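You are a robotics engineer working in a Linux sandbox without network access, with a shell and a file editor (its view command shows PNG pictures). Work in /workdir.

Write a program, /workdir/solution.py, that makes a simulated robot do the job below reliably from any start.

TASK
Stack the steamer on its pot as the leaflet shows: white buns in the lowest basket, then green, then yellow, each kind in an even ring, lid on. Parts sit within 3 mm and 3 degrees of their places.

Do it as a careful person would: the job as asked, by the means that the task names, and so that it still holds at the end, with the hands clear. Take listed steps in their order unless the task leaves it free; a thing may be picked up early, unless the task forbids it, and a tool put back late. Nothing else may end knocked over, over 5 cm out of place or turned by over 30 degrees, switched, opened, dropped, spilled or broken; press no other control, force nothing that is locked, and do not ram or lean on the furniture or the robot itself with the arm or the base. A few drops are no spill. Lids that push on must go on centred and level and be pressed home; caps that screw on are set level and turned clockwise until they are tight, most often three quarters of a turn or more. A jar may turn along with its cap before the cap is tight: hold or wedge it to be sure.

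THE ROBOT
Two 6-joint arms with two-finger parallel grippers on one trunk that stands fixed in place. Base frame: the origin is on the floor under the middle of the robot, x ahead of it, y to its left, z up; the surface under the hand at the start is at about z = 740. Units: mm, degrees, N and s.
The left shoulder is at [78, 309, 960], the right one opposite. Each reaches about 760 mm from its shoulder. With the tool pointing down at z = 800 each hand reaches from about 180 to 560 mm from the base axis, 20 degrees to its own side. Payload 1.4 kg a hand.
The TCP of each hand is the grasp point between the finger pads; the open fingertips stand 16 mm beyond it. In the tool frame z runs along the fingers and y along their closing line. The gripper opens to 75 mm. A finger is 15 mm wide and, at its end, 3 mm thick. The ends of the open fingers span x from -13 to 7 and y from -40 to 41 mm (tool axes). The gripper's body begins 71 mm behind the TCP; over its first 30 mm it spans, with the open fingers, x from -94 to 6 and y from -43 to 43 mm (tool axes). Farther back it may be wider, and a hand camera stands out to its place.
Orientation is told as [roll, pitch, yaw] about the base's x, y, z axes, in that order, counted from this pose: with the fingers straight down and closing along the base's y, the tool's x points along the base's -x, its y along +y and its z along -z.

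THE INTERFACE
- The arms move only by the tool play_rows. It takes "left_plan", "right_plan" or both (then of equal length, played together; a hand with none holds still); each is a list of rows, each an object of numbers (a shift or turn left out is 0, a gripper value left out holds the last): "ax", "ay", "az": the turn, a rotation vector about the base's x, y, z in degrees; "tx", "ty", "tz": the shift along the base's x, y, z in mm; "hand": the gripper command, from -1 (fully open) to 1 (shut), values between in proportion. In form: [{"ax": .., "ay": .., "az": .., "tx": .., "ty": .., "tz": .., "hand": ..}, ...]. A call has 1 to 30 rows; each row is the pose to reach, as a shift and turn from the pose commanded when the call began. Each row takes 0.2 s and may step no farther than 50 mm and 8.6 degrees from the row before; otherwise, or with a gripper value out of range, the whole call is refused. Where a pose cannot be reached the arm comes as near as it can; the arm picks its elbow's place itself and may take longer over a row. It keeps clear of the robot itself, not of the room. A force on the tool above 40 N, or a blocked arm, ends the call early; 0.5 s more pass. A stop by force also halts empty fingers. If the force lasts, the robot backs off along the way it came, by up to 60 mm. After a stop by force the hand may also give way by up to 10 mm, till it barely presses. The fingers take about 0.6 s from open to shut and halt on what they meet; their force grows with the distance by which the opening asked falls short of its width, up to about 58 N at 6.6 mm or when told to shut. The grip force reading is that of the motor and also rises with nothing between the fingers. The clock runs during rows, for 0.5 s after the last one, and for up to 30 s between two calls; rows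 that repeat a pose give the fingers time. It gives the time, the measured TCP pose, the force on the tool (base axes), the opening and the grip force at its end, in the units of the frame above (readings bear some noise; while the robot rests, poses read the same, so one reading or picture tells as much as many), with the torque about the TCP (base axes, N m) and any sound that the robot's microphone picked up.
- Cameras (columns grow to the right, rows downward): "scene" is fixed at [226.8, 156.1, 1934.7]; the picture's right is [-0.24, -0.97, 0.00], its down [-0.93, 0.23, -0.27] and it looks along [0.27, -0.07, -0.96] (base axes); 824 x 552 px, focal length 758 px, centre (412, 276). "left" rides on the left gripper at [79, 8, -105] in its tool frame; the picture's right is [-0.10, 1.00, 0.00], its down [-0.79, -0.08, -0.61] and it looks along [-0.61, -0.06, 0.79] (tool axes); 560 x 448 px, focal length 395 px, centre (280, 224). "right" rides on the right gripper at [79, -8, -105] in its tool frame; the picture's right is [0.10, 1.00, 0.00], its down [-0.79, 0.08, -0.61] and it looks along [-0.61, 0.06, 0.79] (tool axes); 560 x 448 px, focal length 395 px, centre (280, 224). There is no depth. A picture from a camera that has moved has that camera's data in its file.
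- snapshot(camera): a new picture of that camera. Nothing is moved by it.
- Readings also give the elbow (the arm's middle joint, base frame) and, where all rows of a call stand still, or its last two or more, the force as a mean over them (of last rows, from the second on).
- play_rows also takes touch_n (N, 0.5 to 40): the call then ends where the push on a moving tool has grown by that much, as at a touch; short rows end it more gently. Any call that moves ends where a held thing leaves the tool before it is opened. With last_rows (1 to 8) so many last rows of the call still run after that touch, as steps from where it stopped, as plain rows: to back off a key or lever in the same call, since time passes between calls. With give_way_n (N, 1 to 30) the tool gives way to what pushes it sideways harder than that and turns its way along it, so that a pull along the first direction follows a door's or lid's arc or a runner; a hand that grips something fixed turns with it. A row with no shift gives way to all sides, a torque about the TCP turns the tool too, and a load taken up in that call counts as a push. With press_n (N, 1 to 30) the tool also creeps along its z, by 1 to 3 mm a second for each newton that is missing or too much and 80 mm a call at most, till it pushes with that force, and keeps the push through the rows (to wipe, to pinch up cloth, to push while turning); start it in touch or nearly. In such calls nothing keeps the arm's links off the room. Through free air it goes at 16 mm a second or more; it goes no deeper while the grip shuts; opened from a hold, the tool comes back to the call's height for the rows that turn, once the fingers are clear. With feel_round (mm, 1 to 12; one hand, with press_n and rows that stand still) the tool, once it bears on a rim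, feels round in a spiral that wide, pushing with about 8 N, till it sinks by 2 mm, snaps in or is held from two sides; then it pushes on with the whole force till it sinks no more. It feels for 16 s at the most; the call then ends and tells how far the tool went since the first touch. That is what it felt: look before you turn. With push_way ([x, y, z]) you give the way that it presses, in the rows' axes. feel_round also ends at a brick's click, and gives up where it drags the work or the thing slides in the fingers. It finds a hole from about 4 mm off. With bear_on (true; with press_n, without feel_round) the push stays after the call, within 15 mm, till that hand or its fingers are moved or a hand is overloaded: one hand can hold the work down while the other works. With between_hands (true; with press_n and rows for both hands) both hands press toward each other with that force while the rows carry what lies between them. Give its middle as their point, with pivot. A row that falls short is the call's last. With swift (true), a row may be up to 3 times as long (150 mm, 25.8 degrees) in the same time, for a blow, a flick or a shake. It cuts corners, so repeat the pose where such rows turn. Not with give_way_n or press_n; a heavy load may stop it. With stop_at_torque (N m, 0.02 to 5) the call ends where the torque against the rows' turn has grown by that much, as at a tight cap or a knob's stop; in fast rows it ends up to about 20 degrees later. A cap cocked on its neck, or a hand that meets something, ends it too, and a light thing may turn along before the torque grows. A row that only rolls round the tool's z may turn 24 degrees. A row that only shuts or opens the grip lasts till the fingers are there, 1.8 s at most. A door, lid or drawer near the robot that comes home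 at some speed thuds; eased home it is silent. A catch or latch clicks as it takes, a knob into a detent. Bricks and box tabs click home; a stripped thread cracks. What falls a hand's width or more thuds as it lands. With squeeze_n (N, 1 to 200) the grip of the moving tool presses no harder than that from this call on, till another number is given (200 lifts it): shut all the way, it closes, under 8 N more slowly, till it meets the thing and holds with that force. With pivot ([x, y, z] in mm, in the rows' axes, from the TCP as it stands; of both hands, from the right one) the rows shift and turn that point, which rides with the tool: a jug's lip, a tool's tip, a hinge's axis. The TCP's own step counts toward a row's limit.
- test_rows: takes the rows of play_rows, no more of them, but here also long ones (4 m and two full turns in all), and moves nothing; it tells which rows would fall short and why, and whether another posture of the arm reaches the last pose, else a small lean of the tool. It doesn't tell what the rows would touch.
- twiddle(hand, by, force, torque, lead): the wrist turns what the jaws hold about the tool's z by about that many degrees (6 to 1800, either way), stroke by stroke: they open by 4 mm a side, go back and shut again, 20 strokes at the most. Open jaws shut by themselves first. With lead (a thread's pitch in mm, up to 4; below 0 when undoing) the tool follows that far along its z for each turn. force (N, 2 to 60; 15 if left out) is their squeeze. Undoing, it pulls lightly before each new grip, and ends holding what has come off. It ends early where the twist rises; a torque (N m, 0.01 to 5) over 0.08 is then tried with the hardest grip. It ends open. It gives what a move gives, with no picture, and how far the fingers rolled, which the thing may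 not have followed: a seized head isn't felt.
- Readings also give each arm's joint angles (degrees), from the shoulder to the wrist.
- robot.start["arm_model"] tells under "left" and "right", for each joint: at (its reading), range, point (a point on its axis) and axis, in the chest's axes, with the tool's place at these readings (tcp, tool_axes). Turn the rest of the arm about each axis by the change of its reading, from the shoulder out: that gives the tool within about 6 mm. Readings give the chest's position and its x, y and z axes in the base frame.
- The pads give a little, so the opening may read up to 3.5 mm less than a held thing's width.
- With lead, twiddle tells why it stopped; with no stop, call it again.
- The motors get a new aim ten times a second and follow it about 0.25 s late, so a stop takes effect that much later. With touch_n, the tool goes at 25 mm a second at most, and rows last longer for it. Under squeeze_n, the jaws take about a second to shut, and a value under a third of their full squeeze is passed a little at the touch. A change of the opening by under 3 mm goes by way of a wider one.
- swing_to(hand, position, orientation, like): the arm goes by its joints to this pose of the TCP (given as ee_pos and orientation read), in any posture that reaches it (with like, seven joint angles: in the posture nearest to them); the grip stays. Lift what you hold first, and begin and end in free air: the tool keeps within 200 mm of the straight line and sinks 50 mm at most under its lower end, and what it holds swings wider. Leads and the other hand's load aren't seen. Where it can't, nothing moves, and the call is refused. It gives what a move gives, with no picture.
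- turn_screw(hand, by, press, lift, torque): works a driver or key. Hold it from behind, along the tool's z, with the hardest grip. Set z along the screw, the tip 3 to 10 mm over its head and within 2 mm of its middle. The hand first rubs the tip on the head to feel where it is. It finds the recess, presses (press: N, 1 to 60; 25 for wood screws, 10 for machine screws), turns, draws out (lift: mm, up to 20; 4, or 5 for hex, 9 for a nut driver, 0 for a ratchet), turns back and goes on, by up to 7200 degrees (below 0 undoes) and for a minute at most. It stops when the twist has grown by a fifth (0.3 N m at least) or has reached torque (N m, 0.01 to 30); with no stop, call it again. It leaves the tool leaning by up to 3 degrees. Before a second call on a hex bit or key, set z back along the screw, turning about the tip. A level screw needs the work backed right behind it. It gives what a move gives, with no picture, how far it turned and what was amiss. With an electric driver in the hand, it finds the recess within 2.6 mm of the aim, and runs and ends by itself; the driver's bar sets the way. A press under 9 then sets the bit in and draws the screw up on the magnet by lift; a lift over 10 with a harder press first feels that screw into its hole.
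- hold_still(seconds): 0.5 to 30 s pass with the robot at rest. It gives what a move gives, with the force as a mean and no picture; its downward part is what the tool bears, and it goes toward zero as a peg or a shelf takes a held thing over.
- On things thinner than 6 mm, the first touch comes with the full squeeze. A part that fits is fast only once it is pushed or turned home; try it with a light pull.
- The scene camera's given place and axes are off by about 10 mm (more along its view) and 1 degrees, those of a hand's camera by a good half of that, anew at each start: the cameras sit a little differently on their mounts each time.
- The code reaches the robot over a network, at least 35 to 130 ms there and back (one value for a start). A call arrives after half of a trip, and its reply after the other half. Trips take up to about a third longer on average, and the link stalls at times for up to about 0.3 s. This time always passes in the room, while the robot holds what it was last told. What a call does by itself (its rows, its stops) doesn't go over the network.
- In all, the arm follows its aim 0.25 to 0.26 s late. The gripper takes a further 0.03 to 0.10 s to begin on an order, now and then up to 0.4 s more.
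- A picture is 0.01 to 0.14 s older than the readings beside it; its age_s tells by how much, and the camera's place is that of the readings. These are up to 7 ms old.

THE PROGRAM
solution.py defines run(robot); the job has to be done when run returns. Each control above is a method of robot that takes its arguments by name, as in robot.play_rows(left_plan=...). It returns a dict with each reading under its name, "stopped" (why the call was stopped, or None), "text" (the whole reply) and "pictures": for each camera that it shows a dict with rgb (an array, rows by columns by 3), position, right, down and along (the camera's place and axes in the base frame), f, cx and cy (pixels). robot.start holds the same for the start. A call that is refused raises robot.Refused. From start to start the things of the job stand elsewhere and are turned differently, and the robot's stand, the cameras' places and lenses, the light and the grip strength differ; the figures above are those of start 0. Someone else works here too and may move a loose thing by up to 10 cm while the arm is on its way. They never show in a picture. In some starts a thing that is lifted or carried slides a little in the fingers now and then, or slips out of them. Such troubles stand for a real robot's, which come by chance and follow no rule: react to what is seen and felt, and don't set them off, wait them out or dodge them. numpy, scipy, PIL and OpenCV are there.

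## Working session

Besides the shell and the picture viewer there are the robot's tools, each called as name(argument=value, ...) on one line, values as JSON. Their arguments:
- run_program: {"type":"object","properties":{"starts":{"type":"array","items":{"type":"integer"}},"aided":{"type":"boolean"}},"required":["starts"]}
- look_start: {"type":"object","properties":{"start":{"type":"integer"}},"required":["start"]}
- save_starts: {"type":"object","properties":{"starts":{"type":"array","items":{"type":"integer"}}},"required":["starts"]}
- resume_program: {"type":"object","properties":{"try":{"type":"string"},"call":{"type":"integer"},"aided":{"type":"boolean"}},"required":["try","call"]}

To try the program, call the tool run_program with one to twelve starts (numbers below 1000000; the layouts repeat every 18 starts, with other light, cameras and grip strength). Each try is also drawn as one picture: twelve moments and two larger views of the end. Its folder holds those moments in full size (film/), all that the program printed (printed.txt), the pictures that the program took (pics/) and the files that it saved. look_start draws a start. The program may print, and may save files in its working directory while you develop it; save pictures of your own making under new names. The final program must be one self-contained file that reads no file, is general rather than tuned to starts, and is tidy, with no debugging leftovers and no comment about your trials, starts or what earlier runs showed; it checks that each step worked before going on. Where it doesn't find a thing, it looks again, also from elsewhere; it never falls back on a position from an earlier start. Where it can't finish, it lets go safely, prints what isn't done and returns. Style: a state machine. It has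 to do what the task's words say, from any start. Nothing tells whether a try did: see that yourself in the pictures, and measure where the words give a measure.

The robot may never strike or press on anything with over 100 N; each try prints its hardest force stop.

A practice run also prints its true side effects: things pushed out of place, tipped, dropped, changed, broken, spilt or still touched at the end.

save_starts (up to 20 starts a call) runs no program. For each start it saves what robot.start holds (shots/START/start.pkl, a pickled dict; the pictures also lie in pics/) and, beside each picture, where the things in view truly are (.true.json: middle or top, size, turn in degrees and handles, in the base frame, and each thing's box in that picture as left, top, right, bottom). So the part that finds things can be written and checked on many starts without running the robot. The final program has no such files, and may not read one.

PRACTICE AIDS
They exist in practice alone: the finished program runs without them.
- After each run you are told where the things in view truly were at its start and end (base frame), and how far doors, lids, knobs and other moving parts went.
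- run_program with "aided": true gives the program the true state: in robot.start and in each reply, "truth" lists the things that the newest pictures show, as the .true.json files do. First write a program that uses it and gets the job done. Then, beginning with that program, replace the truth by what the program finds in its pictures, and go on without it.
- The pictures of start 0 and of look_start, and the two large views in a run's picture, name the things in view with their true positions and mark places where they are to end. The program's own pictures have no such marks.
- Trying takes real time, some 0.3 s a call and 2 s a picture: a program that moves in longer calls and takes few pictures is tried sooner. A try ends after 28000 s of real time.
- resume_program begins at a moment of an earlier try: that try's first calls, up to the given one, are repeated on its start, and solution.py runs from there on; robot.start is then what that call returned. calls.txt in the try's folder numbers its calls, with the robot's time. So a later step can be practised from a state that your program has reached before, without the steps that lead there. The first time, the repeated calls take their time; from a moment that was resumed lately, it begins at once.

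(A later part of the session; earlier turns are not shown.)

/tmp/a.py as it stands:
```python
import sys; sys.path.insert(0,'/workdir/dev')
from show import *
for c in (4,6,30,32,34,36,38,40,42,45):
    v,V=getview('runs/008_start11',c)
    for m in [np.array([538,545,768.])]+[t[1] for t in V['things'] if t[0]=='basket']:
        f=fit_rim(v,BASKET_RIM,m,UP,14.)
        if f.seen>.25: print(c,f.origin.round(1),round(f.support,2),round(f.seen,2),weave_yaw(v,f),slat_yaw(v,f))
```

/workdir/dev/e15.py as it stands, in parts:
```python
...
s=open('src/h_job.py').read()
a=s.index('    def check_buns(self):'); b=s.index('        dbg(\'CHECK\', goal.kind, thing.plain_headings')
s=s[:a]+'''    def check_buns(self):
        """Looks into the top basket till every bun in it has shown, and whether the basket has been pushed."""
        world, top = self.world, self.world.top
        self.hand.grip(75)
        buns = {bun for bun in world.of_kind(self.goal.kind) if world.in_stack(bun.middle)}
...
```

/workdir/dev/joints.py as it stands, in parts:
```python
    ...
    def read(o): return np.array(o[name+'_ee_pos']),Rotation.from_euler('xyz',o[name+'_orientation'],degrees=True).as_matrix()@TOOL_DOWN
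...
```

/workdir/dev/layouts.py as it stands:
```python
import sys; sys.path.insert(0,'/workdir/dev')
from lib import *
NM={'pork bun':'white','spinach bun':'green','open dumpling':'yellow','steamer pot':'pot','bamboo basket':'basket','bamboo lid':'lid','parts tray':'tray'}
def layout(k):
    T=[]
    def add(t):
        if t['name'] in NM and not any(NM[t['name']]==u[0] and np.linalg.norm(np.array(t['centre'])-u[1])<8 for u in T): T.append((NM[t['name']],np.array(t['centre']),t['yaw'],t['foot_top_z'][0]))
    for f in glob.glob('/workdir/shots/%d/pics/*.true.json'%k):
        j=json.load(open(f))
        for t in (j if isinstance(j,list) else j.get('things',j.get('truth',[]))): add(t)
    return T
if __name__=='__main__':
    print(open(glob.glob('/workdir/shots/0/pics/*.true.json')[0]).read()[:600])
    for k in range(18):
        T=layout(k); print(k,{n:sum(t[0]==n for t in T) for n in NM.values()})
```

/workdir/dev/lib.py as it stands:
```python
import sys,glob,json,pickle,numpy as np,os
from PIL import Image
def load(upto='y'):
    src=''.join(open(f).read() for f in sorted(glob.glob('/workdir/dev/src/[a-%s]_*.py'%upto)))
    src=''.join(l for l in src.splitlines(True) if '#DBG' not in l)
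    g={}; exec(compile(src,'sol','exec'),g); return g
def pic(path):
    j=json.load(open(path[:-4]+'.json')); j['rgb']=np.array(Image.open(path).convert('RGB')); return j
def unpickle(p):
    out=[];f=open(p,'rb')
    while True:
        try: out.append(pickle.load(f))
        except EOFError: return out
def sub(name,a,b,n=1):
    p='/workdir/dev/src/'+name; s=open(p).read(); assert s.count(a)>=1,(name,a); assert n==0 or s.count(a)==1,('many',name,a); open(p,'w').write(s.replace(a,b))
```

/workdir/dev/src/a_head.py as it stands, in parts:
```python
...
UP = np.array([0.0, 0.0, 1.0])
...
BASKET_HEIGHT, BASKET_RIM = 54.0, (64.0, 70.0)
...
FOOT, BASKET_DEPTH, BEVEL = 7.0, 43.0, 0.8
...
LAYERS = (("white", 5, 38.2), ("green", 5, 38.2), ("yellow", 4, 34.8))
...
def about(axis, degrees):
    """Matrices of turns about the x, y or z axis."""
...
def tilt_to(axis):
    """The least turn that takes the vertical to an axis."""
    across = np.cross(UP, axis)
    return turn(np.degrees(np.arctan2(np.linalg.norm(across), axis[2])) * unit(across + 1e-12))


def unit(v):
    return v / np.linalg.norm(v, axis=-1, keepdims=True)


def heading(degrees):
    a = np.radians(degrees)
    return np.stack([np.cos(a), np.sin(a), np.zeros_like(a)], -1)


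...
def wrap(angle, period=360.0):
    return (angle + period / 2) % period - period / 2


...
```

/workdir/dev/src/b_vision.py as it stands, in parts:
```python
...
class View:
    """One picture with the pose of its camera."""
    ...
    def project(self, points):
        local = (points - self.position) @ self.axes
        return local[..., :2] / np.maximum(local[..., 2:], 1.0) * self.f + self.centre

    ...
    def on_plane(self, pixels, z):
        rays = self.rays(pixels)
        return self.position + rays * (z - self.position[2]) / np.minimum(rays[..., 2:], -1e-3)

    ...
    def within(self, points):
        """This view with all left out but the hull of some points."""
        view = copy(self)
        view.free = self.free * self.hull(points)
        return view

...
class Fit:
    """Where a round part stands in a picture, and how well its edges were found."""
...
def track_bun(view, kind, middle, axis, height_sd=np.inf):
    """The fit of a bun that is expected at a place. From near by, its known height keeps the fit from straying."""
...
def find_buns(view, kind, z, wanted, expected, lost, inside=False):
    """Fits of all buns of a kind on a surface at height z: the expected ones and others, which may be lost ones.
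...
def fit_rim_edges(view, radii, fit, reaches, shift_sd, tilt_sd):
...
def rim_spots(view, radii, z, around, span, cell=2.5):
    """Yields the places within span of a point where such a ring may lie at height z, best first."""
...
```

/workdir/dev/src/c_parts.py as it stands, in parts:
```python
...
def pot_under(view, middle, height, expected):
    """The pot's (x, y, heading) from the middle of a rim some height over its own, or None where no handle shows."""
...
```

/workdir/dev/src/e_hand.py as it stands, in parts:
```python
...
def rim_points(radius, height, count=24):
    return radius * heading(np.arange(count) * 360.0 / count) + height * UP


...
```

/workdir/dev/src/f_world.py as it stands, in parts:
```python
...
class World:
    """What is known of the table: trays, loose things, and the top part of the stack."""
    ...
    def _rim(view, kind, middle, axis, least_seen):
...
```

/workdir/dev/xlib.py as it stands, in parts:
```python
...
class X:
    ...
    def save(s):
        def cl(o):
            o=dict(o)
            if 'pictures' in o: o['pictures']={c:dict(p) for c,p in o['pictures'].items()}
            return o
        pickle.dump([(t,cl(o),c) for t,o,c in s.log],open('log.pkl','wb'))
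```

run_program(starts=[252,253,254,255,256,257,258,259,260,261,262,263])

```text
start 252: the program ran to its end; ended at 1422 s after 912 calls; force stops 0; side effects: none; picture: runs/028_start252/film.png
truly, at the start (base frame, mm): steamer pot middle [513.0, 140.0, 777.0], turned -90.0 degrees; bamboo basket middle [406.0, 350.0, 771.0], turned -91.0 degrees; pork bun middle [643.0, -216.0, 754.0], turned -123.0 degrees; pork bun middle [343.0, 110.0, 754.0], turned 163.0 degrees; pork bun middle [439.0, -22.0, 758.0], turned 69.0 degrees; pork bun middle [407.0, -235.0, 758.0], turned -134.0 degrees; pork bun middle [362.0, -3.0, 758.0], turned -137.0 degrees; bamboo basket middle [408.0, 516.0, 771.0], turned -66.0 degrees; spinach bun middle [352.0, -319.0, 754.0], turned -174.0 degrees; spinach bun middle [596.0, -298.0, 754.0], turned -58.0 degrees; spinach bun middle [523.0, -358.0, 754.0], turned -78.0 degrees; spinach bun middle [405.0, -158.0, 758.0], turned -32.0 degrees; spinach bun middle [563.0, -130.0, 758.0], turned 91.0 degrees; bamboo basket middle [572.0, 347.0, 771.0], turned -41.0 degrees; open dumpling middle [652.0, -32.0, 755.0], turned 96.0 degrees; open dumpling middle [346.0, 184.0, 755.0], turned -29.0 degrees
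truly, at the end (base frame, mm): steamer pot middle [513.0, 140.0, 777.0], turned -90.0 degrees; bamboo basket middle [513.0, 140.0, 835.0], turned -91.0 degrees; bamboo basket middle [512.0, 140.0, 882.0], turned -91.0 degrees; bamboo basket middle [513.0, 140.0, 929.0], turned -91.0 degrees; bamboo lid middle [513.0, 139.0, 975.0], turned -91.0 degrees; parts tray middle [490.0, 432.0, 746.0], turned -91.0 degrees
The steamer is stacked and filled.

start 253: the program ran to its end; ended at 966 s after 626 calls; force stops 0; side effects: none; picture: runs/028_start253/film.png
truly, at the start (base frame, mm): steamer pot middle [384.0, 192.0, 777.0], turned 90.0 degrees; bamboo basket middle [307.0, 395.0, 771.0], turned -91.0 degrees; pork bun middle [337.0, 29.0, 758.0], turned -152.0 degrees; pork bun middle [213.0, -268.0, 754.0], turned -31.0 degrees; pork bun middle [558.0, -129.0, 754.0], turned 106.0 degrees; pork bun middle [400.0, -97.0, 758.0], turned -100.0 degrees; pork bun middle [197.0, -159.0, 754.0], turned 17.0 degrees; bamboo basket middle [309.0, 561.0, 771.0], turned -66.0 degrees; spinach bun middle [276.0, 49.0, 758.0], turned -128.0 degrees; spinach bun middle [222.0, 143.0, 754.0], turned 134.0 degrees; spinach bun middle [322.0, -67.0, 758.0], turned -85.0 degrees; spinach bun middle [257.0, -12.0, 758.0], turned 121.0 degrees; spinach bun middle [254.0, -99.0, 758.0], turned 178.0 degrees; bamboo basket middle [473.0, 393.0, 771.0], turned -41.0 degrees; open dumpling middle [331.0, -261.0, 755.0], turned -27.0 degrees; open dumpling middle [437.0, -179.0, 759.0], turned 44.0 degrees
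truly, at the end (base frame, mm): steamer pot middle [384.0, 192.0, 777.0], turned 90.0 degrees; bamboo basket middle [384.0, 192.0, 835.0], turned -91.0 degrees; bamboo basket middle [384.0, 192.0, 882.0], turned -90.0 degrees; bamboo basket middle [383.0, 192.0, 929.0], turned -90.0 degrees; bamboo lid middle [384.0, 192.0, 975.0], turned -90.0 degrees; parts tray middle [391.0, 477.0, 746.0], turned -91.0 degrees
The steamer is stacked and filled.

start 254: the program ran to its end; ended at 859 s after 560 calls; force stops 0; side effects: none; picture: runs/028_start254/film.png
truly, at the start (base frame, mm): steamer pot middle [474.0, 233.0, 777.0], turned -92.0 degrees; bamboo basket middle [343.0, 432.0, 771.0], turned -89.0 degrees; pork bun middle [254.0, -27.0, 754.0], turned -74.0 degrees; pork bun middle [440.0, -287.0, 754.0], turned 50.0 degrees; pork bun middle [411.0, 86.0, 758.0], turned -141.0 degrees; pork bun middle [711.0, 18.0, 754.0], turned 73.0 degrees; pork bun middle [597.0, 40.0, 754.0], turned 47.0 degrees; bamboo basket middle [341.0, 598.0, 771.0], turned -64.0 degrees; spinach bun middle [403.0, 21.0, 758.0], turned 150.0 degrees; spinach bun middle [513.0, -42.0, 758.0], turned -50.0 degrees; spinach bun middle [314.0, 173.0, 754.0], turned 104.0 degrees; spinach bun middle [470.0, 69.0, 758.0], turned 173.0 degrees; spinach bun middle [308.0, 87.0, 758.0], turned 27.0 degrees; bamboo basket middle [509.0, 434.0, 771.0], turned -39.0 degrees; open dumpling middle [376.0, -37.0, 759.0], turned -129.0 degrees; open dumpling middle [322.0, 30.0, 759.0], turned -88.0 degrees
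truly, at the end (base frame, mm): steamer pot middle [474.0, 233.0, 777.0], turned -92.0 degrees; bamboo basket middle [474.0, 233.0, 835.0], turned -93.0 degrees; bamboo basket middle [475.0, 233.0, 882.0], turned -92.0 degrees; bamboo basket middle [475.0, 234.0, 929.0], turned -93.0 degrees; bamboo lid middle [475.0, 233.0, 975.0], turned -93.0 degrees; parts tray middle [425.0, 516.0, 746.0], turned -89.0 degrees
The steamer is stacked and filled.

start 255: the program ran to its end; ended at 1374 s after 902 calls; force stops 0; side effects: none; picture: runs/028_start255/film.png
truly, at the start (base frame, mm): steamer pot middle [463.0, 90.0, 777.0], turned -90.0 degrees; bamboo basket middle [346.0, 301.0, 771.0], turned -87.0 degrees; pork bun middle [398.0, -53.0, 758.0], turned 103.0 degrees; pork bun middle [591.0, -166.0, 754.0], turned -160.0 degrees; pork bun middle [430.0, -301.0, 758.0], turned 70.0 degrees; pork bun middle [256.0, -98.0, 754.0], turned 32.0 degrees; pork bun middle [311.0, 151.0, 754.0], turned -96.0 degrees; bamboo basket middle [337.0, 467.0, 771.0], turned -62.0 degrees; spinach bun middle [328.0, -234.0, 758.0], turned 6.0 degrees; spinach bun middle [602.0, -251.0, 754.0], turned -104.0 degrees; spinach bun middle [290.0, 40.0, 754.0], turned -89.0 degrees; spinach bun middle [546.0, -268.0, 758.0], turned 162.0 degrees; spinach bun middle [488.0, -219.0, 758.0], turned -165.0 degrees; bamboo basket middle [512.0, 310.0, 771.0], turned -37.0 degrees; open dumpling middle [413.0, -203.0, 759.0], turned -3.0 degrees; open dumpling middle [526.0, -51.0, 759.0], turned -30.0 degrees
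truly, at the end (base frame, mm): steamer pot middle [463.0, 90.0, 777.0], turned -90.0 degrees; bamboo basket middle [463.0, 90.0, 835.0], turned -91.0 degrees; bamboo basket middle [463.0, 90.0, 882.0], turned -91.0 degrees; bamboo basket middle [463.0, 89.0, 929.0], turned -90.0 degrees; bamboo lid middle [464.0, 90.0, 975.0], turned -90.0 degrees; parts tray middle [425.0, 388.0, 746.0], turned -87.0 degrees; parts tray middle [423.0, -171.0, 746.0], turned -90.0 degrees
The steamer is stacked and filled.

start 256: the program ran to its end; ended at 1258 s after 767 calls; force stops 0; side effects: none; picture: runs/028_start256/film.png
truly, at the start (base frame, mm): steamer pot middle [430.0, 28.0, 777.0], turned -90.0 degrees; bamboo basket middle [285.0, 257.0, 771.0], turned -95.0 degrees; pork bun middle [552.0, -141.0, 754.0], turned 143.0 degrees; pork bun middle [375.0, -267.0, 758.0], turned -178.0 degrees; pork bun middle [353.0, -178.0, 758.0], turned 94.0 degrees; pork bun middle [481.0, -351.0, 758.0], turned 172.0 degrees; pork bun middle [292.0, -145.0, 758.0], turned 91.0 degrees; bamboo basket middle [298.0, 422.0, 771.0], turned -70.0 degrees; spinach bun middle [681.0, -190.0, 754.0], turned 163.0 degrees; spinach bun middle [282.0, -240.0, 758.0], turned 102.0 degrees; spinach bun middle [420.0, -207.0, 758.0], turned -30.0 degrees; spinach bun middle [422.0, -514.0, 754.0], turned 80.0 degrees; spinach bun middle [499.0, -277.0, 758.0], turned 73.0 degrees; bamboo basket middle [451.0, 244.0, 771.0], turned -45.0 degrees; open dumpling middle [207.0, -3.0, 755.0], turned 1.0 degrees; open dumpling middle [251.0, -350.0, 759.0], turned 103.0 degrees
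truly, at the end (base frame, mm): steamer pot middle [430.0, 28.0, 777.0], turned -90.0 degrees; bamboo basket middle [430.0, 28.0, 835.0], turned -91.0 degrees; bamboo basket middle [430.0, 28.0, 882.0], turned -90.0 degrees; bamboo basket middle [430.0, 27.0, 929.0], turned -90.0 degrees; bamboo lid middle [430.0, 27.0, 975.0], turned 89.0 degrees; parts tray middle [374.0, 333.0, 746.0], turned -95.0 degrees; parts tray middle [373.0, -221.0, 746.0], turned -90.0 degrees
The steamer is stacked and filled.

start 257: the program ran to its end; ended at 1606 s after 966 calls; force stops 0; side effects: none; picture: runs/028_start257/film.png
truly, at the start (base frame, mm): steamer pot middle [483.0, 32.0, 777.0], turned -91.0 degrees; bamboo basket middle [406.0, 223.0, 771.0], turned -85.0 degrees; pork bun middle [328.0, -53.0, 754.0], turned -73.0 degrees; pork bun middle [583.0, -248.0, 758.0], turned 61.0 degrees; pork bun middle [332.0, -407.0, 754.0], turned 124.0 degrees; pork bun middle [594.0, -165.0, 758.0], turned -30.0 degrees; pork bun middle [440.0, -332.0, 758.0], turned 32.0 degrees; bamboo basket middle [391.0, 388.0, 771.0], turned -60.0 degrees; spinach bun middle [498.0, -390.0, 754.0], turned 98.0 degrees; spinach bun middle [297.0, -295.0, 754.0], turned 178.0 degrees; spinach bun middle [325.0, 20.0, 754.0], turned -90.0 degrees; spinach bun middle [603.0, -334.0, 758.0], turned 108.0 degrees; spinach bun middle [360.0, -311.0, 758.0], turned 174.0 degrees; bamboo basket middle [571.0, 237.0, 771.0], turned -35.0 degrees; open dumpling middle [412.0, -410.0, 755.0], turned -64.0 degrees; open dumpling middle [383.0, -259.0, 759.0], turned 146.0 degrees
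truly, at the end (base frame, mm): steamer pot middle [483.0, 32.0, 777.0], turned -91.0 degrees; bamboo basket middle [484.0, 32.0, 882.0], turned -92.0 degrees; bamboo basket middle [483.0, 32.0, 835.0], turned -91.0 degrees; bamboo basket middle [483.0, 31.0, 929.0], turned -90.0 degrees; bamboo lid middle [483.0, 31.0, 975.0], turned -91.0 degrees; parts tray middle [481.0, 313.0, 746.0], turned -85.0 degrees; parts tray middle [473.0, -221.0, 746.0], turned -90.0 degrees
The steamer is stacked and filled.

start 258: the program ran to its end; ended at 1074 s after 682 calls; force stops 0; side effects: none; picture: runs/028_start258/film.png
truly, at the start (base frame, mm): steamer pot middle [513.0, 240.0, 777.0], turned -90.0 degrees; bamboo basket middle [395.0, 458.0, 771.0], turned -92.0 degrees; pork bun middle [396.0, 11.0, 758.0], turned -1.0 degrees; pork bun middle [301.0, -97.0, 754.0], turned -89.0 degrees; pork bun middle [338.0, 315.0, 754.0], turned 52.0 degrees; pork bun middle [300.0, -157.0, 754.0], turned -65.0 degrees; pork bun middle [336.0, 238.0, 754.0], turned -86.0 degrees; bamboo basket middle [400.0, 624.0, 771.0], turned -67.0 degrees; spinach bun middle [400.0, -43.0, 758.0], turned 147.0 degrees; spinach bun middle [436.0, -212.0, 754.0], turned -11.0 degrees; spinach bun middle [602.0, 95.0, 758.0], turned -156.0 degrees; spinach bun middle [571.0, -137.0, 758.0], turned -171.0 degrees; spinach bun middle [379.0, -254.0, 754.0], turned 152.0 degrees; bamboo basket middle [561.0, 453.0, 771.0], turned -42.0 degrees; open dumpling middle [555.0, 12.0, 759.0], turned -93.0 degrees; open dumpling middle [652.0, -30.0, 755.0], turned 36.0 degrees
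truly, at the end (base frame, mm): steamer pot middle [513.0, 240.0, 777.0], turned -90.0 degrees; bamboo basket middle [513.0, 239.0, 835.0], turned -91.0 degrees; bamboo basket middle [513.0, 239.0, 882.0], turned -91.0 degrees; bamboo basket middle [513.0, 239.0, 929.0], turned -91.0 degrees; bamboo lid middle [513.0, 239.0, 975.0], turned -91.0 degrees; parts tray middle [481.0, 538.0, 746.0], turned -92.0 degrees
The steamer is stacked and filled.

start 259: the program ran to its end; ended at 1245 s after 758 calls; force stops 0; side effects: none; picture: runs/028_start259/film.png
truly, at the start (base frame, mm): steamer pot middle [553.0, 183.0, 777.0], turned -88.0 degrees; bamboo basket middle [457.0, 385.0, 771.0], turned -90.0 degrees; pork bun middle [390.0, 191.0, 754.0], turned -165.0 degrees; pork bun middle [581.0, -263.0, 754.0], turned -159.0 degrees; pork bun middle [569.0, -155.0, 758.0], turned -161.0 degrees; pork bun middle [488.0, -118.0, 758.0], turned -89.0 degrees; pork bun middle [640.0, 36.0, 758.0], turned -81.0 degrees; bamboo basket middle [457.0, 551.0, 771.0], turned -65.0 degrees; spinach bun middle [410.0, -98.0, 758.0], turned 133.0 degrees; spinach bun middle [376.0, -250.0, 754.0], turned -143.0 degrees; spinach bun middle [455.0, -283.0, 754.0], turned 147.0 degrees; spinach bun middle [701.0, -150.0, 754.0], turned 177.0 degrees; spinach bun middle [638.0, -149.0, 758.0], turned -147.0 degrees; bamboo basket middle [623.0, 385.0, 771.0], turned -40.0 degrees; open dumpling middle [653.0, -24.0, 759.0], turned -121.0 degrees; open dumpling middle [344.0, -57.0, 755.0], turned 164.0 degrees
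truly, at the end (base frame, mm): steamer pot middle [553.0, 183.0, 777.0], turned -88.0 degrees; bamboo basket middle [554.0, 182.0, 835.0], turned -89.0 degrees; bamboo basket middle [555.0, 183.0, 882.0], turned -88.0 degrees; bamboo basket middle [554.0, 182.0, 929.0], turned -88.0 degrees; bamboo lid middle [553.0, 182.0, 975.0], turned -88.0 degrees; parts tray middle [540.0, 468.0, 746.0], turned -90.0 degrees
The steamer is stacked and filled.

start 260: the program ran to its end; ended at 1038 s after 656 calls; force stops 0; side effects: none; picture: runs/028_start260/film.png
truly, at the start (base frame, mm): steamer pot middle [398.0, 232.0, 777.0], turned -89.0 degrees; bamboo basket middle [294.0, 448.0, 771.0], turned -88.0 degrees; pork bun middle [316.0, -188.0, 754.0], turned 127.0 degrees; pork bun middle [182.0, -69.0, 754.0], turned -42.0 degrees; pork bun middle [473.0, -90.0, 758.0], turned 121.0 degrees; pork bun middle [321.0, 1.0, 758.0], turned -170.0 degrees; pork bun middle [376.0, -151.0, 758.0], turned 149.0 degrees; bamboo basket middle [288.0, 614.0, 771.0], turned -63.0 degrees; spinach bun middle [205.0, 96.0, 754.0], turned -145.0 degrees; spinach bun middle [208.0, 166.0, 754.0], turned 109.0 degrees; spinach bun middle [552.0, 46.0, 754.0], turned 156.0 degrees; spinach bun middle [345.0, -52.0, 758.0], turned 18.0 degrees; spinach bun middle [329.0, 108.0, 758.0], turned 134.0 degrees; bamboo basket middle [460.0, 454.0, 771.0], turned -38.0 degrees; open dumpling middle [246.0, -147.0, 759.0], turned -166.0 degrees; open dumpling middle [230.0, 222.0, 755.0], turned 164.0 degrees
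truly, at the end (base frame, mm): steamer pot middle [398.0, 232.0, 777.0], turned -89.0 degrees; bamboo basket middle [398.0, 231.0, 835.0], turned -90.0 degrees; bamboo basket middle [398.0, 232.0, 882.0], turned -90.0 degrees; bamboo basket middle [399.0, 232.0, 929.0], turned -90.0 degrees; bamboo lid middle [399.0, 232.0, 975.0], turned -89.0 degrees; parts tray middle [374.0, 534.0, 746.0], turned -88.0 degrees
The steamer is stacked and filled.

start 261: the program ran to its end; ended at 1175 s after 734 calls; force stops 0; side effects: none; picture: runs/028_start261/film.png
truly, at the start (base frame, mm): steamer pot middle [463.0, 140.0, 777.0], turned -90.0 degrees; bamboo basket middle [336.0, 353.0, 771.0], turned -91.0 degrees; pork bun middle [301.0, 72.0, 754.0], turned -71.0 degrees; pork bun middle [316.0, -131.0, 758.0], turned -116.0 degrees; pork bun middle [292.0, 131.0, 754.0], turned 21.0 degrees; pork bun middle [434.0, -310.0, 754.0], turned 126.0 degrees; pork bun middle [321.0, -9.0, 758.0], turned -166.0 degrees; bamboo basket middle [321.0, 510.0, 771.0], turned -1.0 degrees; spinach bun middle [254.0, -3.0, 754.0], turned -13.0 degrees; spinach bun middle [376.0, -39.0, 758.0], turned -180.0 degrees; spinach bun middle [283.0, 209.0, 754.0], turned -68.0 degrees; spinach bun middle [650.0, -171.0, 754.0], turned -55.0 degrees; spinach bun middle [251.0, -227.0, 754.0], turned 48.0 degrees; bamboo basket middle [502.0, 350.0, 771.0], turned -41.0 degrees; open dumpling middle [554.0, -242.0, 759.0], turned -64.0 degrees; open dumpling middle [469.0, -167.0, 759.0], turned 86.0 degrees
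truly, at the end (base frame, mm): steamer pot middle [463.0, 140.0, 777.0], turned -90.0 degrees; bamboo basket middle [463.0, 139.0, 835.0], turned -90.0 degrees; bamboo basket middle [463.0, 140.0, 882.0], turned -91.0 degrees; bamboo basket middle [463.0, 139.0, 929.0], turned -91.0 degrees; bamboo lid middle [464.0, 139.0, 975.0], turned -90.0 degrees; parts tray middle [420.0, 434.0, 746.0], turned -91.0 degrees; parts tray middle [423.0, -121.0, 746.0], turned -90.0 degrees
The steamer is stacked and filled.

start 262: the program ran to its end; ended at 1017 s after 662 calls; force stops 0; side effects: none; picture: runs/028_start262/film.png
truly, at the start (base frame, mm): steamer pot middle [513.0, 190.0, 777.0], turned -90.0 degrees; bamboo basket middle [391.0, 408.0, 771.0], turned -93.0 degrees; pork bun middle [557.0, -21.0, 758.0], turned 100.0 degrees; pork bun middle [385.0, -106.0, 758.0], turned 120.0 degrees; pork bun middle [324.0, 154.0, 754.0], turned -97.0 degrees; pork bun middle [504.0, -78.0, 758.0], turned -79.0 degrees; pork bun middle [656.0, 66.0, 754.0], turned 174.0 degrees; bamboo basket middle [401.0, 574.0, 771.0], turned -68.0 degrees; spinach bun middle [343.0, -29.0, 758.0], turned -156.0 degrees; spinach bun middle [442.0, -238.0, 754.0], turned 67.0 degrees; spinach bun middle [305.0, 44.0, 754.0], turned -142.0 degrees; spinach bun middle [660.0, -59.0, 754.0], turned -97.0 degrees; spinach bun middle [442.0, 13.0, 758.0], turned -31.0 degrees; bamboo basket middle [557.0, 399.0, 771.0], turned -43.0 degrees; open dumpling middle [358.0, -258.0, 755.0], turned -136.0 degrees; open dumpling middle [335.0, 251.0, 755.0], turned 142.0 degrees
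truly, at the end (base frame, mm): steamer pot middle [513.0, 190.0, 777.0], turned -90.0 degrees; bamboo basket middle [513.0, 190.0, 835.0], turned -91.0 degrees; bamboo basket middle [513.0, 190.0, 882.0], turned -91.0 degrees; bamboo basket middle [514.0, 189.0, 929.0], turned -91.0 degrees; bamboo lid middle [514.0, 189.0, 975.0], turned -91.0 degrees; parts tray middle [479.0, 486.0, 746.0], turned -93.0 degrees
The steamer is stacked and filled.

start 263: the program ran to its end; ended at 1046 s after 670 calls; force stops 0; side effects: none; picture: runs/028_start263/film.png
truly, at the start (base frame, mm): steamer pot middle [463.0, 190.0, 777.0], turned -90.0 degrees; bamboo basket middle [357.0, 385.0, 771.0], turned -90.0 degrees; pork bun middle [427.0, -151.0, 758.0], turned -14.0 degrees; pork bun middle [308.0, 133.0, 754.0], turned 103.0 degrees; pork bun middle [464.0, -262.0, 754.0], turned 2.0 degrees; pork bun middle [596.0, -8.0, 754.0], turned -20.0 degrees; pork bun middle [487.0, -38.0, 758.0], turned -2.0 degrees; bamboo basket middle [357.0, 551.0, 771.0], turned -65.0 degrees; spinach bun middle [286.0, 223.0, 754.0], turned -112.0 degrees; spinach bun middle [507.0, -92.0, 758.0], turned 88.0 degrees; spinach bun middle [365.0, -100.0, 758.0], turned -8.0 degrees; spinach bun middle [484.0, -179.0, 758.0], turned -111.0 degrees; spinach bun middle [546.0, 56.0, 758.0], turned -33.0 degrees; bamboo basket middle [523.0, 385.0, 771.0], turned -40.0 degrees; open dumpling middle [596.0, -178.0, 755.0], turned -107.0 degrees; open dumpling middle [454.0, 13.0, 759.0], turned 2.0 degrees
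truly, at the end (base frame, mm): steamer pot middle [463.0, 190.0, 777.0], turned -90.0 degrees; bamboo basket middle [462.0, 190.0, 835.0], turned -91.0 degrees; bamboo basket middle [463.0, 190.0, 882.0], turned -91.0 degrees; bamboo basket middle [463.0, 190.0, 929.0], turned -91.0 degrees; bamboo lid middle [464.0, 190.0, 975.0], turned -91.0 degrees; parts tray middle [440.0, 468.0, 746.0], turned -90.0 degrees
The steamer is stacked and filled.
```

```bash
cd /workdir; ls runs/028_start252 | head; ls runs/028_start252/pics | wc -l; ls runs/028_start252/pics | tail -4; ls runs/028_start252/film | head -20; tail -5 runs/028_start252/calls.txt | cut -c1-250; cat runs/028_start252/pics/$(ls runs/028_start252/pics | grep json | tail -1) | tr -d ' \n' | cut -c1-500; echo; sed -n 107,532p solution.py | grep -n "^def \|^class \|    def " | head -60; grep -A42 "^def find_buns" solution.py
```

```text
calls.txt
film
film.png
pics
printed.txt
solution.py
270
955_left.json
955_left.png
974_left.json
974_left.png
00_0s.png
01_52s.png
02_90s.png
03_150s.png
04_236s.png
05_328s.png
06_504s.png
07_660s.png
08_817s.png
09_1012s.png
10_1185s.png
11_1422s.png
908 1414.7 s play_rows
909 1415.8 s play_rows
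910 1418.1 s play_rows
911 1418.1 s snapshot
912 1421.9 s play_rows
{"position":[417.6,124.7,1159.1],"right":[-0.9537,0.203,-0.2219],"down":[0.1133,0.9259,0.3603],"along":[0.2786,0.3184,-0.9061],"f":394.7,"cx":280.0,"cy":224.0,"age_s":0.036}

4:def log_colours(rgb):
10:def table_grey(colours):
19:class View:
22:    def __init__(self, picture, grey=None):
36:    def project(self, points):
40:    def rays(self, pixels):
44:    def on_plane(self, pixels, z):
49:    def sample(image, pixels):
55:    def hull(self, points):
59:    def hide(self, *hulls):
63:    def within(self, points):
69:    def sees(self, points):
73:    def likeness(self, kind):
97:def scan_lines(pixels, normals, reach):
102:def slope(profiles, sigma=1.0):
110:def strongest(offsets, response, reach):
122:def colour_edge(view, pixels, normals, reach, polarity=0):
134:class Fit:
137:    def __init__(self, origin, axis):
144:def fit_edges(view, fit, contour, search, reaches, shift_sd, tilt_sd, roughness=0.0):
177:def bun_contour(view, kind, fit, count=56):
197:def fit_bun(view, kind, middle, axis=UP, shift_sd=25.0, reaches=None):
201:    def search(pixels, normals, reach):
217:def fit_bun_edges(view, kind, middle, axis, shift_sd, roughness=0.0):
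223:def track_bun(view, kind, middle, axis, height_sd=np.inf):
233:def find_held_bun(view, kind, middle, axis):
243:def bun_spots(view, kind, z, stride=3):
252:    def mean(offset, half):
271:def has_colour(view, kind, fit, expected=False):
290:def tipped_axes(kind, count):
296:def height_of_middle(kind, axis):
303:def find_buns(view, kind, z, wanted, expected, lost, inside=False):
310:    def plausible(fit, spot, expected):
315:    def fitted(start, axis=UP):
339:def filling_misfit(view, fit):
347:def bun_axis(views, kind, middle, z):
349:    def centre(view):
353:    def agreement(axis):
366:def circle(view, fit, radius, height=0.0, count=72):
376:def fit_rim(view, radii, middle, axis=UP, reach=10.0, shift_sd=20.0, tilt_sd=4.0):
380:    def band(pixels, normals, reach):
394:def fit_rim_edges(view, radii, fit, reaches, shift_sd, tilt_sd):
395:    def both(fit):
398:    def edges(pixels, normals, reach):
404:def rim_spots(view, radii, z, around, span, cell=2.5):
def find_buns(view, kind, z, wanted, expected, lost, inside=False):
    """Fits of all buns of a kind on a surface at height z: the expected ones and others, which may be lost ones.

    Inside a basket, whose rim tells their height, less of their outline has to show.
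    """
    height_sd, least_seen, least_support = (3.0, 0.4, 0.42) if inside else (25.0, 0.55, 0.55)

    def plausible(fit, spot, expected):
        nearness = np.linalg.norm(fit.origin - view.position) / np.linalg.norm(spot - view.position)
        return (fit.seen > least_seen and fit.support > least_support and abs(nearness - 1) < 0.2
                and has_colour(view, kind, fit, expected))

    def fitted(start, axis=UP):
        return fit_bun(view, kind, start, axis, (25, 25, height_sd))

    tracked = [(track_bun(view, kind, bun.middle, bun.axis, height_sd), bun.middle) for bun in expected
               if wanted(bun.middle) and view.sees(bun.middle[None]).all()]
    fits = [fit for fit, spot in tracked if plausible(fit, spot, np.linalg.norm(fit.origin - spot) < 10)]
    for spot in filter(wanted, bun_spots(view, kind, z + BUN_MIDDLE)):
        if any(np.linalg.norm((spot - other.origin)[:2]) < (14 if other.support > 0.7 else 5) for other in fits):
            continue
        fit = fitted(spot)
        if fit.support < 0.55 and fit.seen > least_seen:
            start = view.on_plane(view.project(fit.origin), spot[2])
            fit = fitted(start)
            if lost and 0.2 < fit.support < 0.55 and has_colour(view, kind, fit):
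                others = [fitted(start, other) for other in tipped_axes(kind, 8)]
                fit = max([fit] + [other for other in others if other.support > 0.65], key=lambda fit: fit.support)
        if plausible(fit, spot, False):
            fit.support -= 0.1
            fits.append(fit)
    fits.sort(key=lambda fit: -fit.support)
    return [fit for index, fit in enumerate(fits)
            if all(np.linalg.norm(fit.origin - other.origin) > 20 for other in fits[:index])]


def filling_misfit(view, fit):
    """The share of a dumpling's picture in which its filling is not as the fit has it."""
    whole = view.hull(bun_contour(view, "yellow", fit)[0]) * view.free
    facing = fit.axis @ (view.position - fit.origin) > BUN_MIDDLE
    disc = facing * view.hull(circle(view, fit, FILLING_RADIUS, BUN_MIDDLE)[0])
    return (abs(view.likeness("filling") - disc) * whole).sum() / max(whole.sum(), 1)
```

View /workdir/runs/028_start257/film.png

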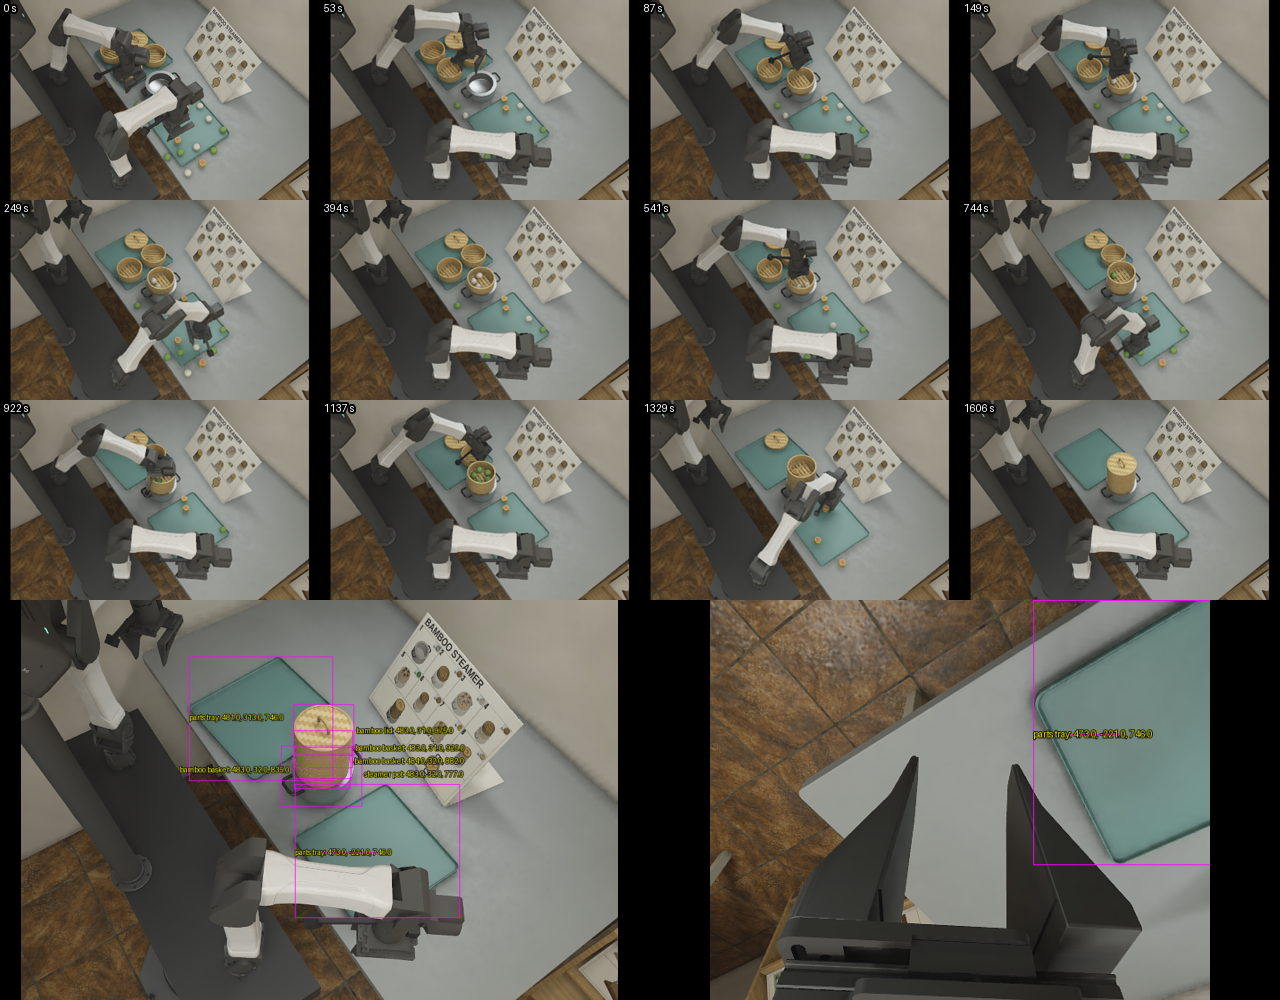

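```bash
cd /workdir; cat > dev/rings.py <<'EOF'
"""python3 dev/rings.py run... : measure each finished ring from the last picture that shows it whole"""
import sys; sys.path.insert(0,'/workdir/dev')
from lib import *
from layouts import layout
globals().update({a:b for a,b in load().items() if a[0]!='_'})
np.set_printoptions(precision=1,suppress=True,linewidth=200)
def measure(path,pot,pyaw,level,grey):
    kind,n,r=LAYERS[level]; z=862+47*level; top=np.r_[pot[:2],z]
    j=json.load(open(path[:-4]+'.json')); d=top-j['position']
    if not(190<np.linalg.norm(d)<340 and unit(d)[2]<-0.85 and unit(d)@j['along']>0.8): return None
    view=View(pic(path),grey)
    for spot in islice(rim_spots(view,BASKET_RIM,z,top,70),3):
        fit=World._rim(view,'basket',spot,UP,0.5)
        if fit and abs(fit.origin[2]-z)<45: break
    else: return None
    for _ in range(2):
        fit=fit_rim_edges(view,BASKET_RIM,fit,(4,3,2,2),20,10)
        T=tilt_to(fit.axis).T; view.position,view.axes=top+T@(view.position-fit.origin),T@view.axes; fit=Fit(top,UP)
    inner=view.within(top+rim_points(65,0,48))
    F=find_buns(inner,kind,z-BASKET_DEPTH,lambda p:np.hypot(*(p-top)[:2])<64,[],False,inside=True)
    if len(F)!=n: return None
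    F=[track_bun(inner,kind,view.on_plane(view.project(f.origin),z-30.),UP,0.5) for f in F]
    B=np.array([f.origin-top for f in F])[:,:2]
    found=None
    for dy in (0,3,-3,6,-6,9,-9):
        found=pot_under(view,top,47*(level+1),np.array([0,0,pyaw+dy]))
        if found is not None: break
    if found is None: return None
    for _ in range(2):
        again=pot_under(view,top,47*(level+1),found*[0.5,0.5,1]); found=found if again is None else again
    S=r*heading(found[2]+360*np.arange(n)/n)[:,:2]
    c=view.project(top); h=95*view.f/np.linalg.norm(view.position-top)
    im=Image.open(path).convert('RGB').crop((c[0]-h,c[1]-h,c[0]+h,c[1]+h)).resize((160,160))
    return np.linalg.norm(B[:,None]-S,axis=-1).min(0),B,S,found,im
for run in sys.argv[1:]:
    k=int(run.split('start')[1])%18; _,pot,y,_=[t for t in layout(k) if t[0]=='pot'][0]; pyaw=wrap(y+90,180)
    P=sorted(glob.glob('/workdir/runs/%s/pics/*_left.png'%run),key=lambda p:int(os.path.basename(p).split('_')[0]))
    grey=np.median([View(pic(p)).grey for p in P[:6]],axis=0); s=run[-3:]; level=2; ims=Image.new('RGB',(480,160))
    for p in P[::-1]:
        m=measure(p,np.array(pot,float),pyaw,level,grey)
        if m:
            e,B,S,found,im=m; ims.paste(im,(160*level,0)); T=about(2,pyaw-found[2])[:2,:2]
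            pickle.dump((B@T.T,S@T.T),open('/tmp/ring_%s_%d.pkl'%(run[-3:],level),'wb'))
            s+=' | %s #%s %s'%(LAYERS[level][0][0],os.path.basename(p).split('_')[0],e); level-=1
            if level<0: break
    ims.save('/tmp/ring_%s.png'%run[-3:]); print(s,flush=True)
EOF
(timeout 500 python3 dev/rings.py $(cd runs; ls -d 027_*) > /tmp/r27.txt 2>&1 & timeout 500 python3 dev/rings.py $(cd runs; ls -d 028_*) > /tmp/r28.txt 2>&1; wait); tail -13 /tmp/r27.txt | cut -c1-200; echo; tail -13 /tmp/r28.txt | cut -c1-200
```

```text
218 | y #601 [1.1 0.7 0.7 1.6] | g #467 [1.  0.8 1.4 0.5 1.1] | w #292 [0.2 1.4 0.5 0.2 1. ]
220 | y #913 [1.7 0.4 1.2 2. ] | g #658 [1.1 0.6 1.4 1.  1.3] | w #325 [ 1.   1.6 11.6  1.1  0.3]
221 | y #1471 [1.3 0.6 0.6 1.5] | g #1122 [1.4 2.5 2.  1.7 1.1] | w #633 [1.9 2.  0.6 1.9 1.1]
223 | y #829 [0.8 0.3 0.5 0.2] | g #653 [1.8 0.2 0.6 0.6 0.9] | w #314 [1.8 1.8 1.7 1.4 1.5]
224 | y #945 [1.  0.3 1.5 0.7] | g #697 [1.5 1.2 0.3 0.6 0.6] | w #275 [1.2 1.3 0.6 0.6 1.3]
228 | y #878 [0.8 1.5 0.5 0.9] | g #613 [1.2 1.  1.8 1.5 1.6] | w #365 [1.1 0.2 0.7 1.6 2. ]
229 | y #764 [1.2 0.9 0.8 1.3] | g #598 [0.4 0.9 0.8 1.3 1.3] | w #368 [0.4 1.6 0.7 0.9 0.9]
231 | y #664 [0.4 1.4 0.2 1.4] | g #543 [0.2 0.9 1.2 0.9 0.5]
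232 | y #1255 [2.  1.3 1.2 1.2] | g #1039 [1.9 1.7 2.3 0.5 0.9] | w #467 [1.7 2.4 2.5 1.9 1. ]
233 | y #642 [1.8 0.3 0.2 0.8] | g #520 [0.9 0.6 1.7 1.7 1.5] | w #251 [3.4 1.2 1.7 1.  0.9]
242 | y #872 [1.2 1.  1.  1.4] | g #680 [1.5 1.1 1.1 1.4 1.3] | w #400 [1.5 0.7 0.8 1.7 2. ]
250 | y #813 [1.1 0.7 1.1 0.3] | g #606 [1.1 0.9 0.4 1.4 1.3] | w #358 [0.8 0.7 2.3 1.2 1. ]

252 | y #932 [1.1 1.9 1.3 0.2] | g #785 [1.6 0.6 1.4 0.2 1.2]
253 | y #652 [1.4 0.7 0.8 0.9] | g #500 [1.3 0.6 0.5 0.7 0.6] | w #263 [1.  0.6 1.1 1.2 1.4]
254 | y #584 [0.7 1.  1.2 0.9] | g #440 [1.8 1.  1.1 0.6 0.3] | w #259 [1.5 0.8 0.4 0.9 1.5]
255 | y #888 [1.  1.5 1.9 0.8] | g #596 [1.4 1.3 0.3 1.1 0.7]
256 | y #757 [1.6 0.8 0.8 0.4] | g #576 [0.5 1.6 1.2 1.2 1.9] | w #272 [0.2 0.4 1.3 1.3 0.9]
257 | y #951 [2.1 1.9 1.  1.1] | g #726 [1.1 0.9 1.4 0.4 0.7] | w #428 [1.4 1.6 0.4 0.6 1.8]
258 | y #688 [1.4 0.3 1.  0.7] | g #559 [0.4 0.9 0.7 1.6 0.2] | w #335 [0.9 0.8 1.8 1.7 1.4]
259 | y #755 [0.7 0.7 0.4 1.7] | g #600 [0.6 1.3 0.7 0.5 1.1] | w #336 [1.5 0.6 2.  0.7 1.6]
260 | y #679 [0.5 2.1 1.4 1.7] | g #521 [0.6 0.4 1.1 1.  0.5] | w #288 [1.4 1.9 0.8 0.9 1.3]
261 | y #713 [2.8 0.9 1.1 0.9]
262 | y #688 [1.  1.8 1.3 1.3] | g #488 [1.3 1.8 0.7 1.2 1. ] | w #244 [0.9 1.1 0.8 0.9 1.2]
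263 | y #662 [0.4 0.3 1.3 1.2] | g #456 [1.3 1.2 1.5 0.4 0.7] | w #255 [0.4 0.9 1.4 1.1 2.3]
```

```bash
cd /workdir; python3 - <<'EOF'
p='dev/rings.py'; s=open(p).read()
a=s.index("    inner=view.within"); b=s.index("    found=None\n"); s=s[:a]+s[b:]
s=s.replace("    c=view.project(top); h=","""    inner=view.within(top+rim_points(65,0,48))
    E=[type('E',(),dict(middle=np.r_[top[:2]+q,z-30.],axis=UP)) for q in S]
    F=find_buns(inner,kind,z-BASKET_DEPTH,lambda p:np.hypot(*(p-top)[:2])<64,E,False,inside=True)
    F=[f for f in F if abs(f.origin[2]-z+30)<8]
    if len(F)!=n: return None
    B=np.array([view.on_plane(view.project(f.origin),z-30.)-top for f in F])[:,:2]
    c=view.project(top); h=""")
open(p,'w').write(s)
EOF
(timeout 550 python3 dev/rings.py $(cd runs; ls -d 027_*) > /tmp/r27.txt 2>&1 & timeout 550 python3 dev/rings.py $(cd runs; ls -d 028_*) > /tmp/r28.txt 2>&1; wait); tail -13 /tmp/r27.txt | cut -c1-200; echo; tail -13 /tmp/r28.txt | cut -c1-200
```

```text
218 | y #601 [1.2 0.8 0.8 1.5] | g #467 [1.  0.8 1.5 0.5 1.2] | w #292 [0.2 1.4 0.5 0.2 1. ]
220 | y #913 [1.3 0.4 1.2 2. ] | g #658 [1.1 0.6 1.4 0.9 1.3] | w #325 [1.  1.7 0.9 1.  0.4]
221 | y #1471 [1.2 0.6 0.6 1.5] | g #1122 [1.4 2.5 2.  1.9 1.1] | w #633 [2.  1.9 0.7 1.9 1. ]
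223 | y #829 [0.7 0.2 0.5 0.1] | g #653 [1.7 0.2 0.6 0.6 0.9] | w #314 [1.7 1.8 1.6 1.3 1.5]
224 | y #945 [0.6 0.3 1.5 0.7] | g #697 [1.6 1.2 0.4 0.7 0.6] | w #275 [1.2 1.4 0.6 0.6 1.3]
228 | y #878 [1.  1.6 0.4 0.9] | g #613 [1.3 1.  1.8 1.5 1.6] | w #365 [1.1 0.2 0.7 1.6 2. ]
229 | y #764 [1.8 0.9 0.8 1.3] | g #598 [0.4 1.  0.9 1.3 1.3] | w #368 [0.5 1.7 0.8 0.9 0.9]
231 | y #664 [0.3 1.4 0.2 1.3] | g #543 [0.3 1.  1.2 1.2 0.5] | w #338 [1.2 1.8 0.8 0.8 0.2]
232 | y #1255 [1.3 1.4 1.2 1.2] | g #1039 [1.9 1.7 2.2 0.5 0.9] | w #467 [1.7 2.4 1.7 1.9 1. ]
233 | y #642 [1.6 0.2 0.2 0.8] | g #520 [0.9 0.5 1.8 1.7 1.5] | w #272 [1.1 1.4 1.7 1.2 0.9]
242 | y #872 [1.2 1.  1.  1.4] | g #680 [1.5 1.1 1.1 1.6 1.2] | w #400 [1.6 0.6 0.9 1.6 2.1]
250 | y #813 [1.2 0.6 1.1 0.4] | g #606 [1.1 0.9 0.5 1.5 1.2] | w #358 [0.8 0.7 2.3 1.2 1. ]

252 | y #932 [1.3 1.8 1.4 0.4] | g #785 [1.7 0.6 1.4 0.2 1.2] | w #463 [0.6 1.1 0.7 1.2 0.3]
253 | y #652 [1.6 0.7 0.8 0.8] | g #500 [1.4 0.6 0.5 0.8 0.6] | w #263 [1.  0.6 1.1 1.2 1.3]
254 | y #584 [0.7 1.  1.3 0.9] | g #440 [1.8 1.  1.  0.6 0.3] | w #259 [1.4 0.9 0.4 0.9 1.5]
255 | y #888 [1.  1.5 1.9 0.9] | g #596 [1.4 1.3 0.4 1.2 0.7] | w #275 [1.  1.7 0.9 1.3 0.5]
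256 | y #757 [1.9 0.8 0.8 0.6] | g #576 [0.5 1.6 1.2 1.3 1.9] | w #272 [0.3 0.5 1.3 0.9 0.8]
257 | y #951 [1.8 1.8 0.9 1.1] | g #726 [1.1 0.9 1.5 0.4 0.8] | w #428 [1.4 1.7 0.5 1.1 1.8]
258 | y #688 [1.5 0.5 1.  0.7] | g #559 [0.4 0.9 0.8 1.4 0.2] | w #335 [0.9 0.9 1.8 1.6 1.4]
259 | y #755 [1.4 0.5 0.4 1.6] | g #600 [0.6 1.3 0.7 0.6 1.2] | w #336 [1.5 0.6 2.  0.7 1.5]
260 | y #679 [0.4 2.  1.3 1.8] | g #521 [0.6 0.5 1.1 1.1 0.5] | w #288 [1.4 1.9 0.8 0.9 1.4]
261 | y #713 [2.6 1.1 1.1 0.9]
262 | y #688 [0.6 1.7 1.3 1.3] | g #488 [1.3 1.9 0.7 1.3 1. ] | w #244 [0.9 1.2 0.8 0.9 1.2]
263 | y #662 [0.3 0.3 1.2 1.2] | g #456 [1.3 1.2 1.5 0.4 0.6] | w #255 [0.3 0.8 1.4 0.9 1.2]
```

```bash
cd /workdir; python3 - <<'EOF'
import glob,json,os,numpy as np
from PIL import Image,ImageDraw
P=sorted(glob.glob('runs/028_start261/pics/*_left.png'),key=lambda p:int(os.path.basename(p).split('_')[0]))
out=[]
for p in P:
    j=json.load(open(p[:-4]+'.json'))
    for z in (862,909,956):
        d=np.array([463,140,z])-j['position']; n=np.linalg.norm(d)
        if 190<n<300 and d[2]/n<-0.88 and d@j['along']/n>0.85: out.append(p); break
out=out[-42:]; print(len(out))
W=Image.new('RGB',(7*200,160*((len(out)+6)//7)))
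for i,p in enumerate(out):
    im=Image.open(p).convert('RGB').resize((200,160)); ImageDraw.Draw(im).text((2,2),os.path.basename(p)[:-9],fill='red'); W.paste(im,(i%7*200,i//7*160))
W.save('/tmp/m.png')
EOF
```

```text
22
```

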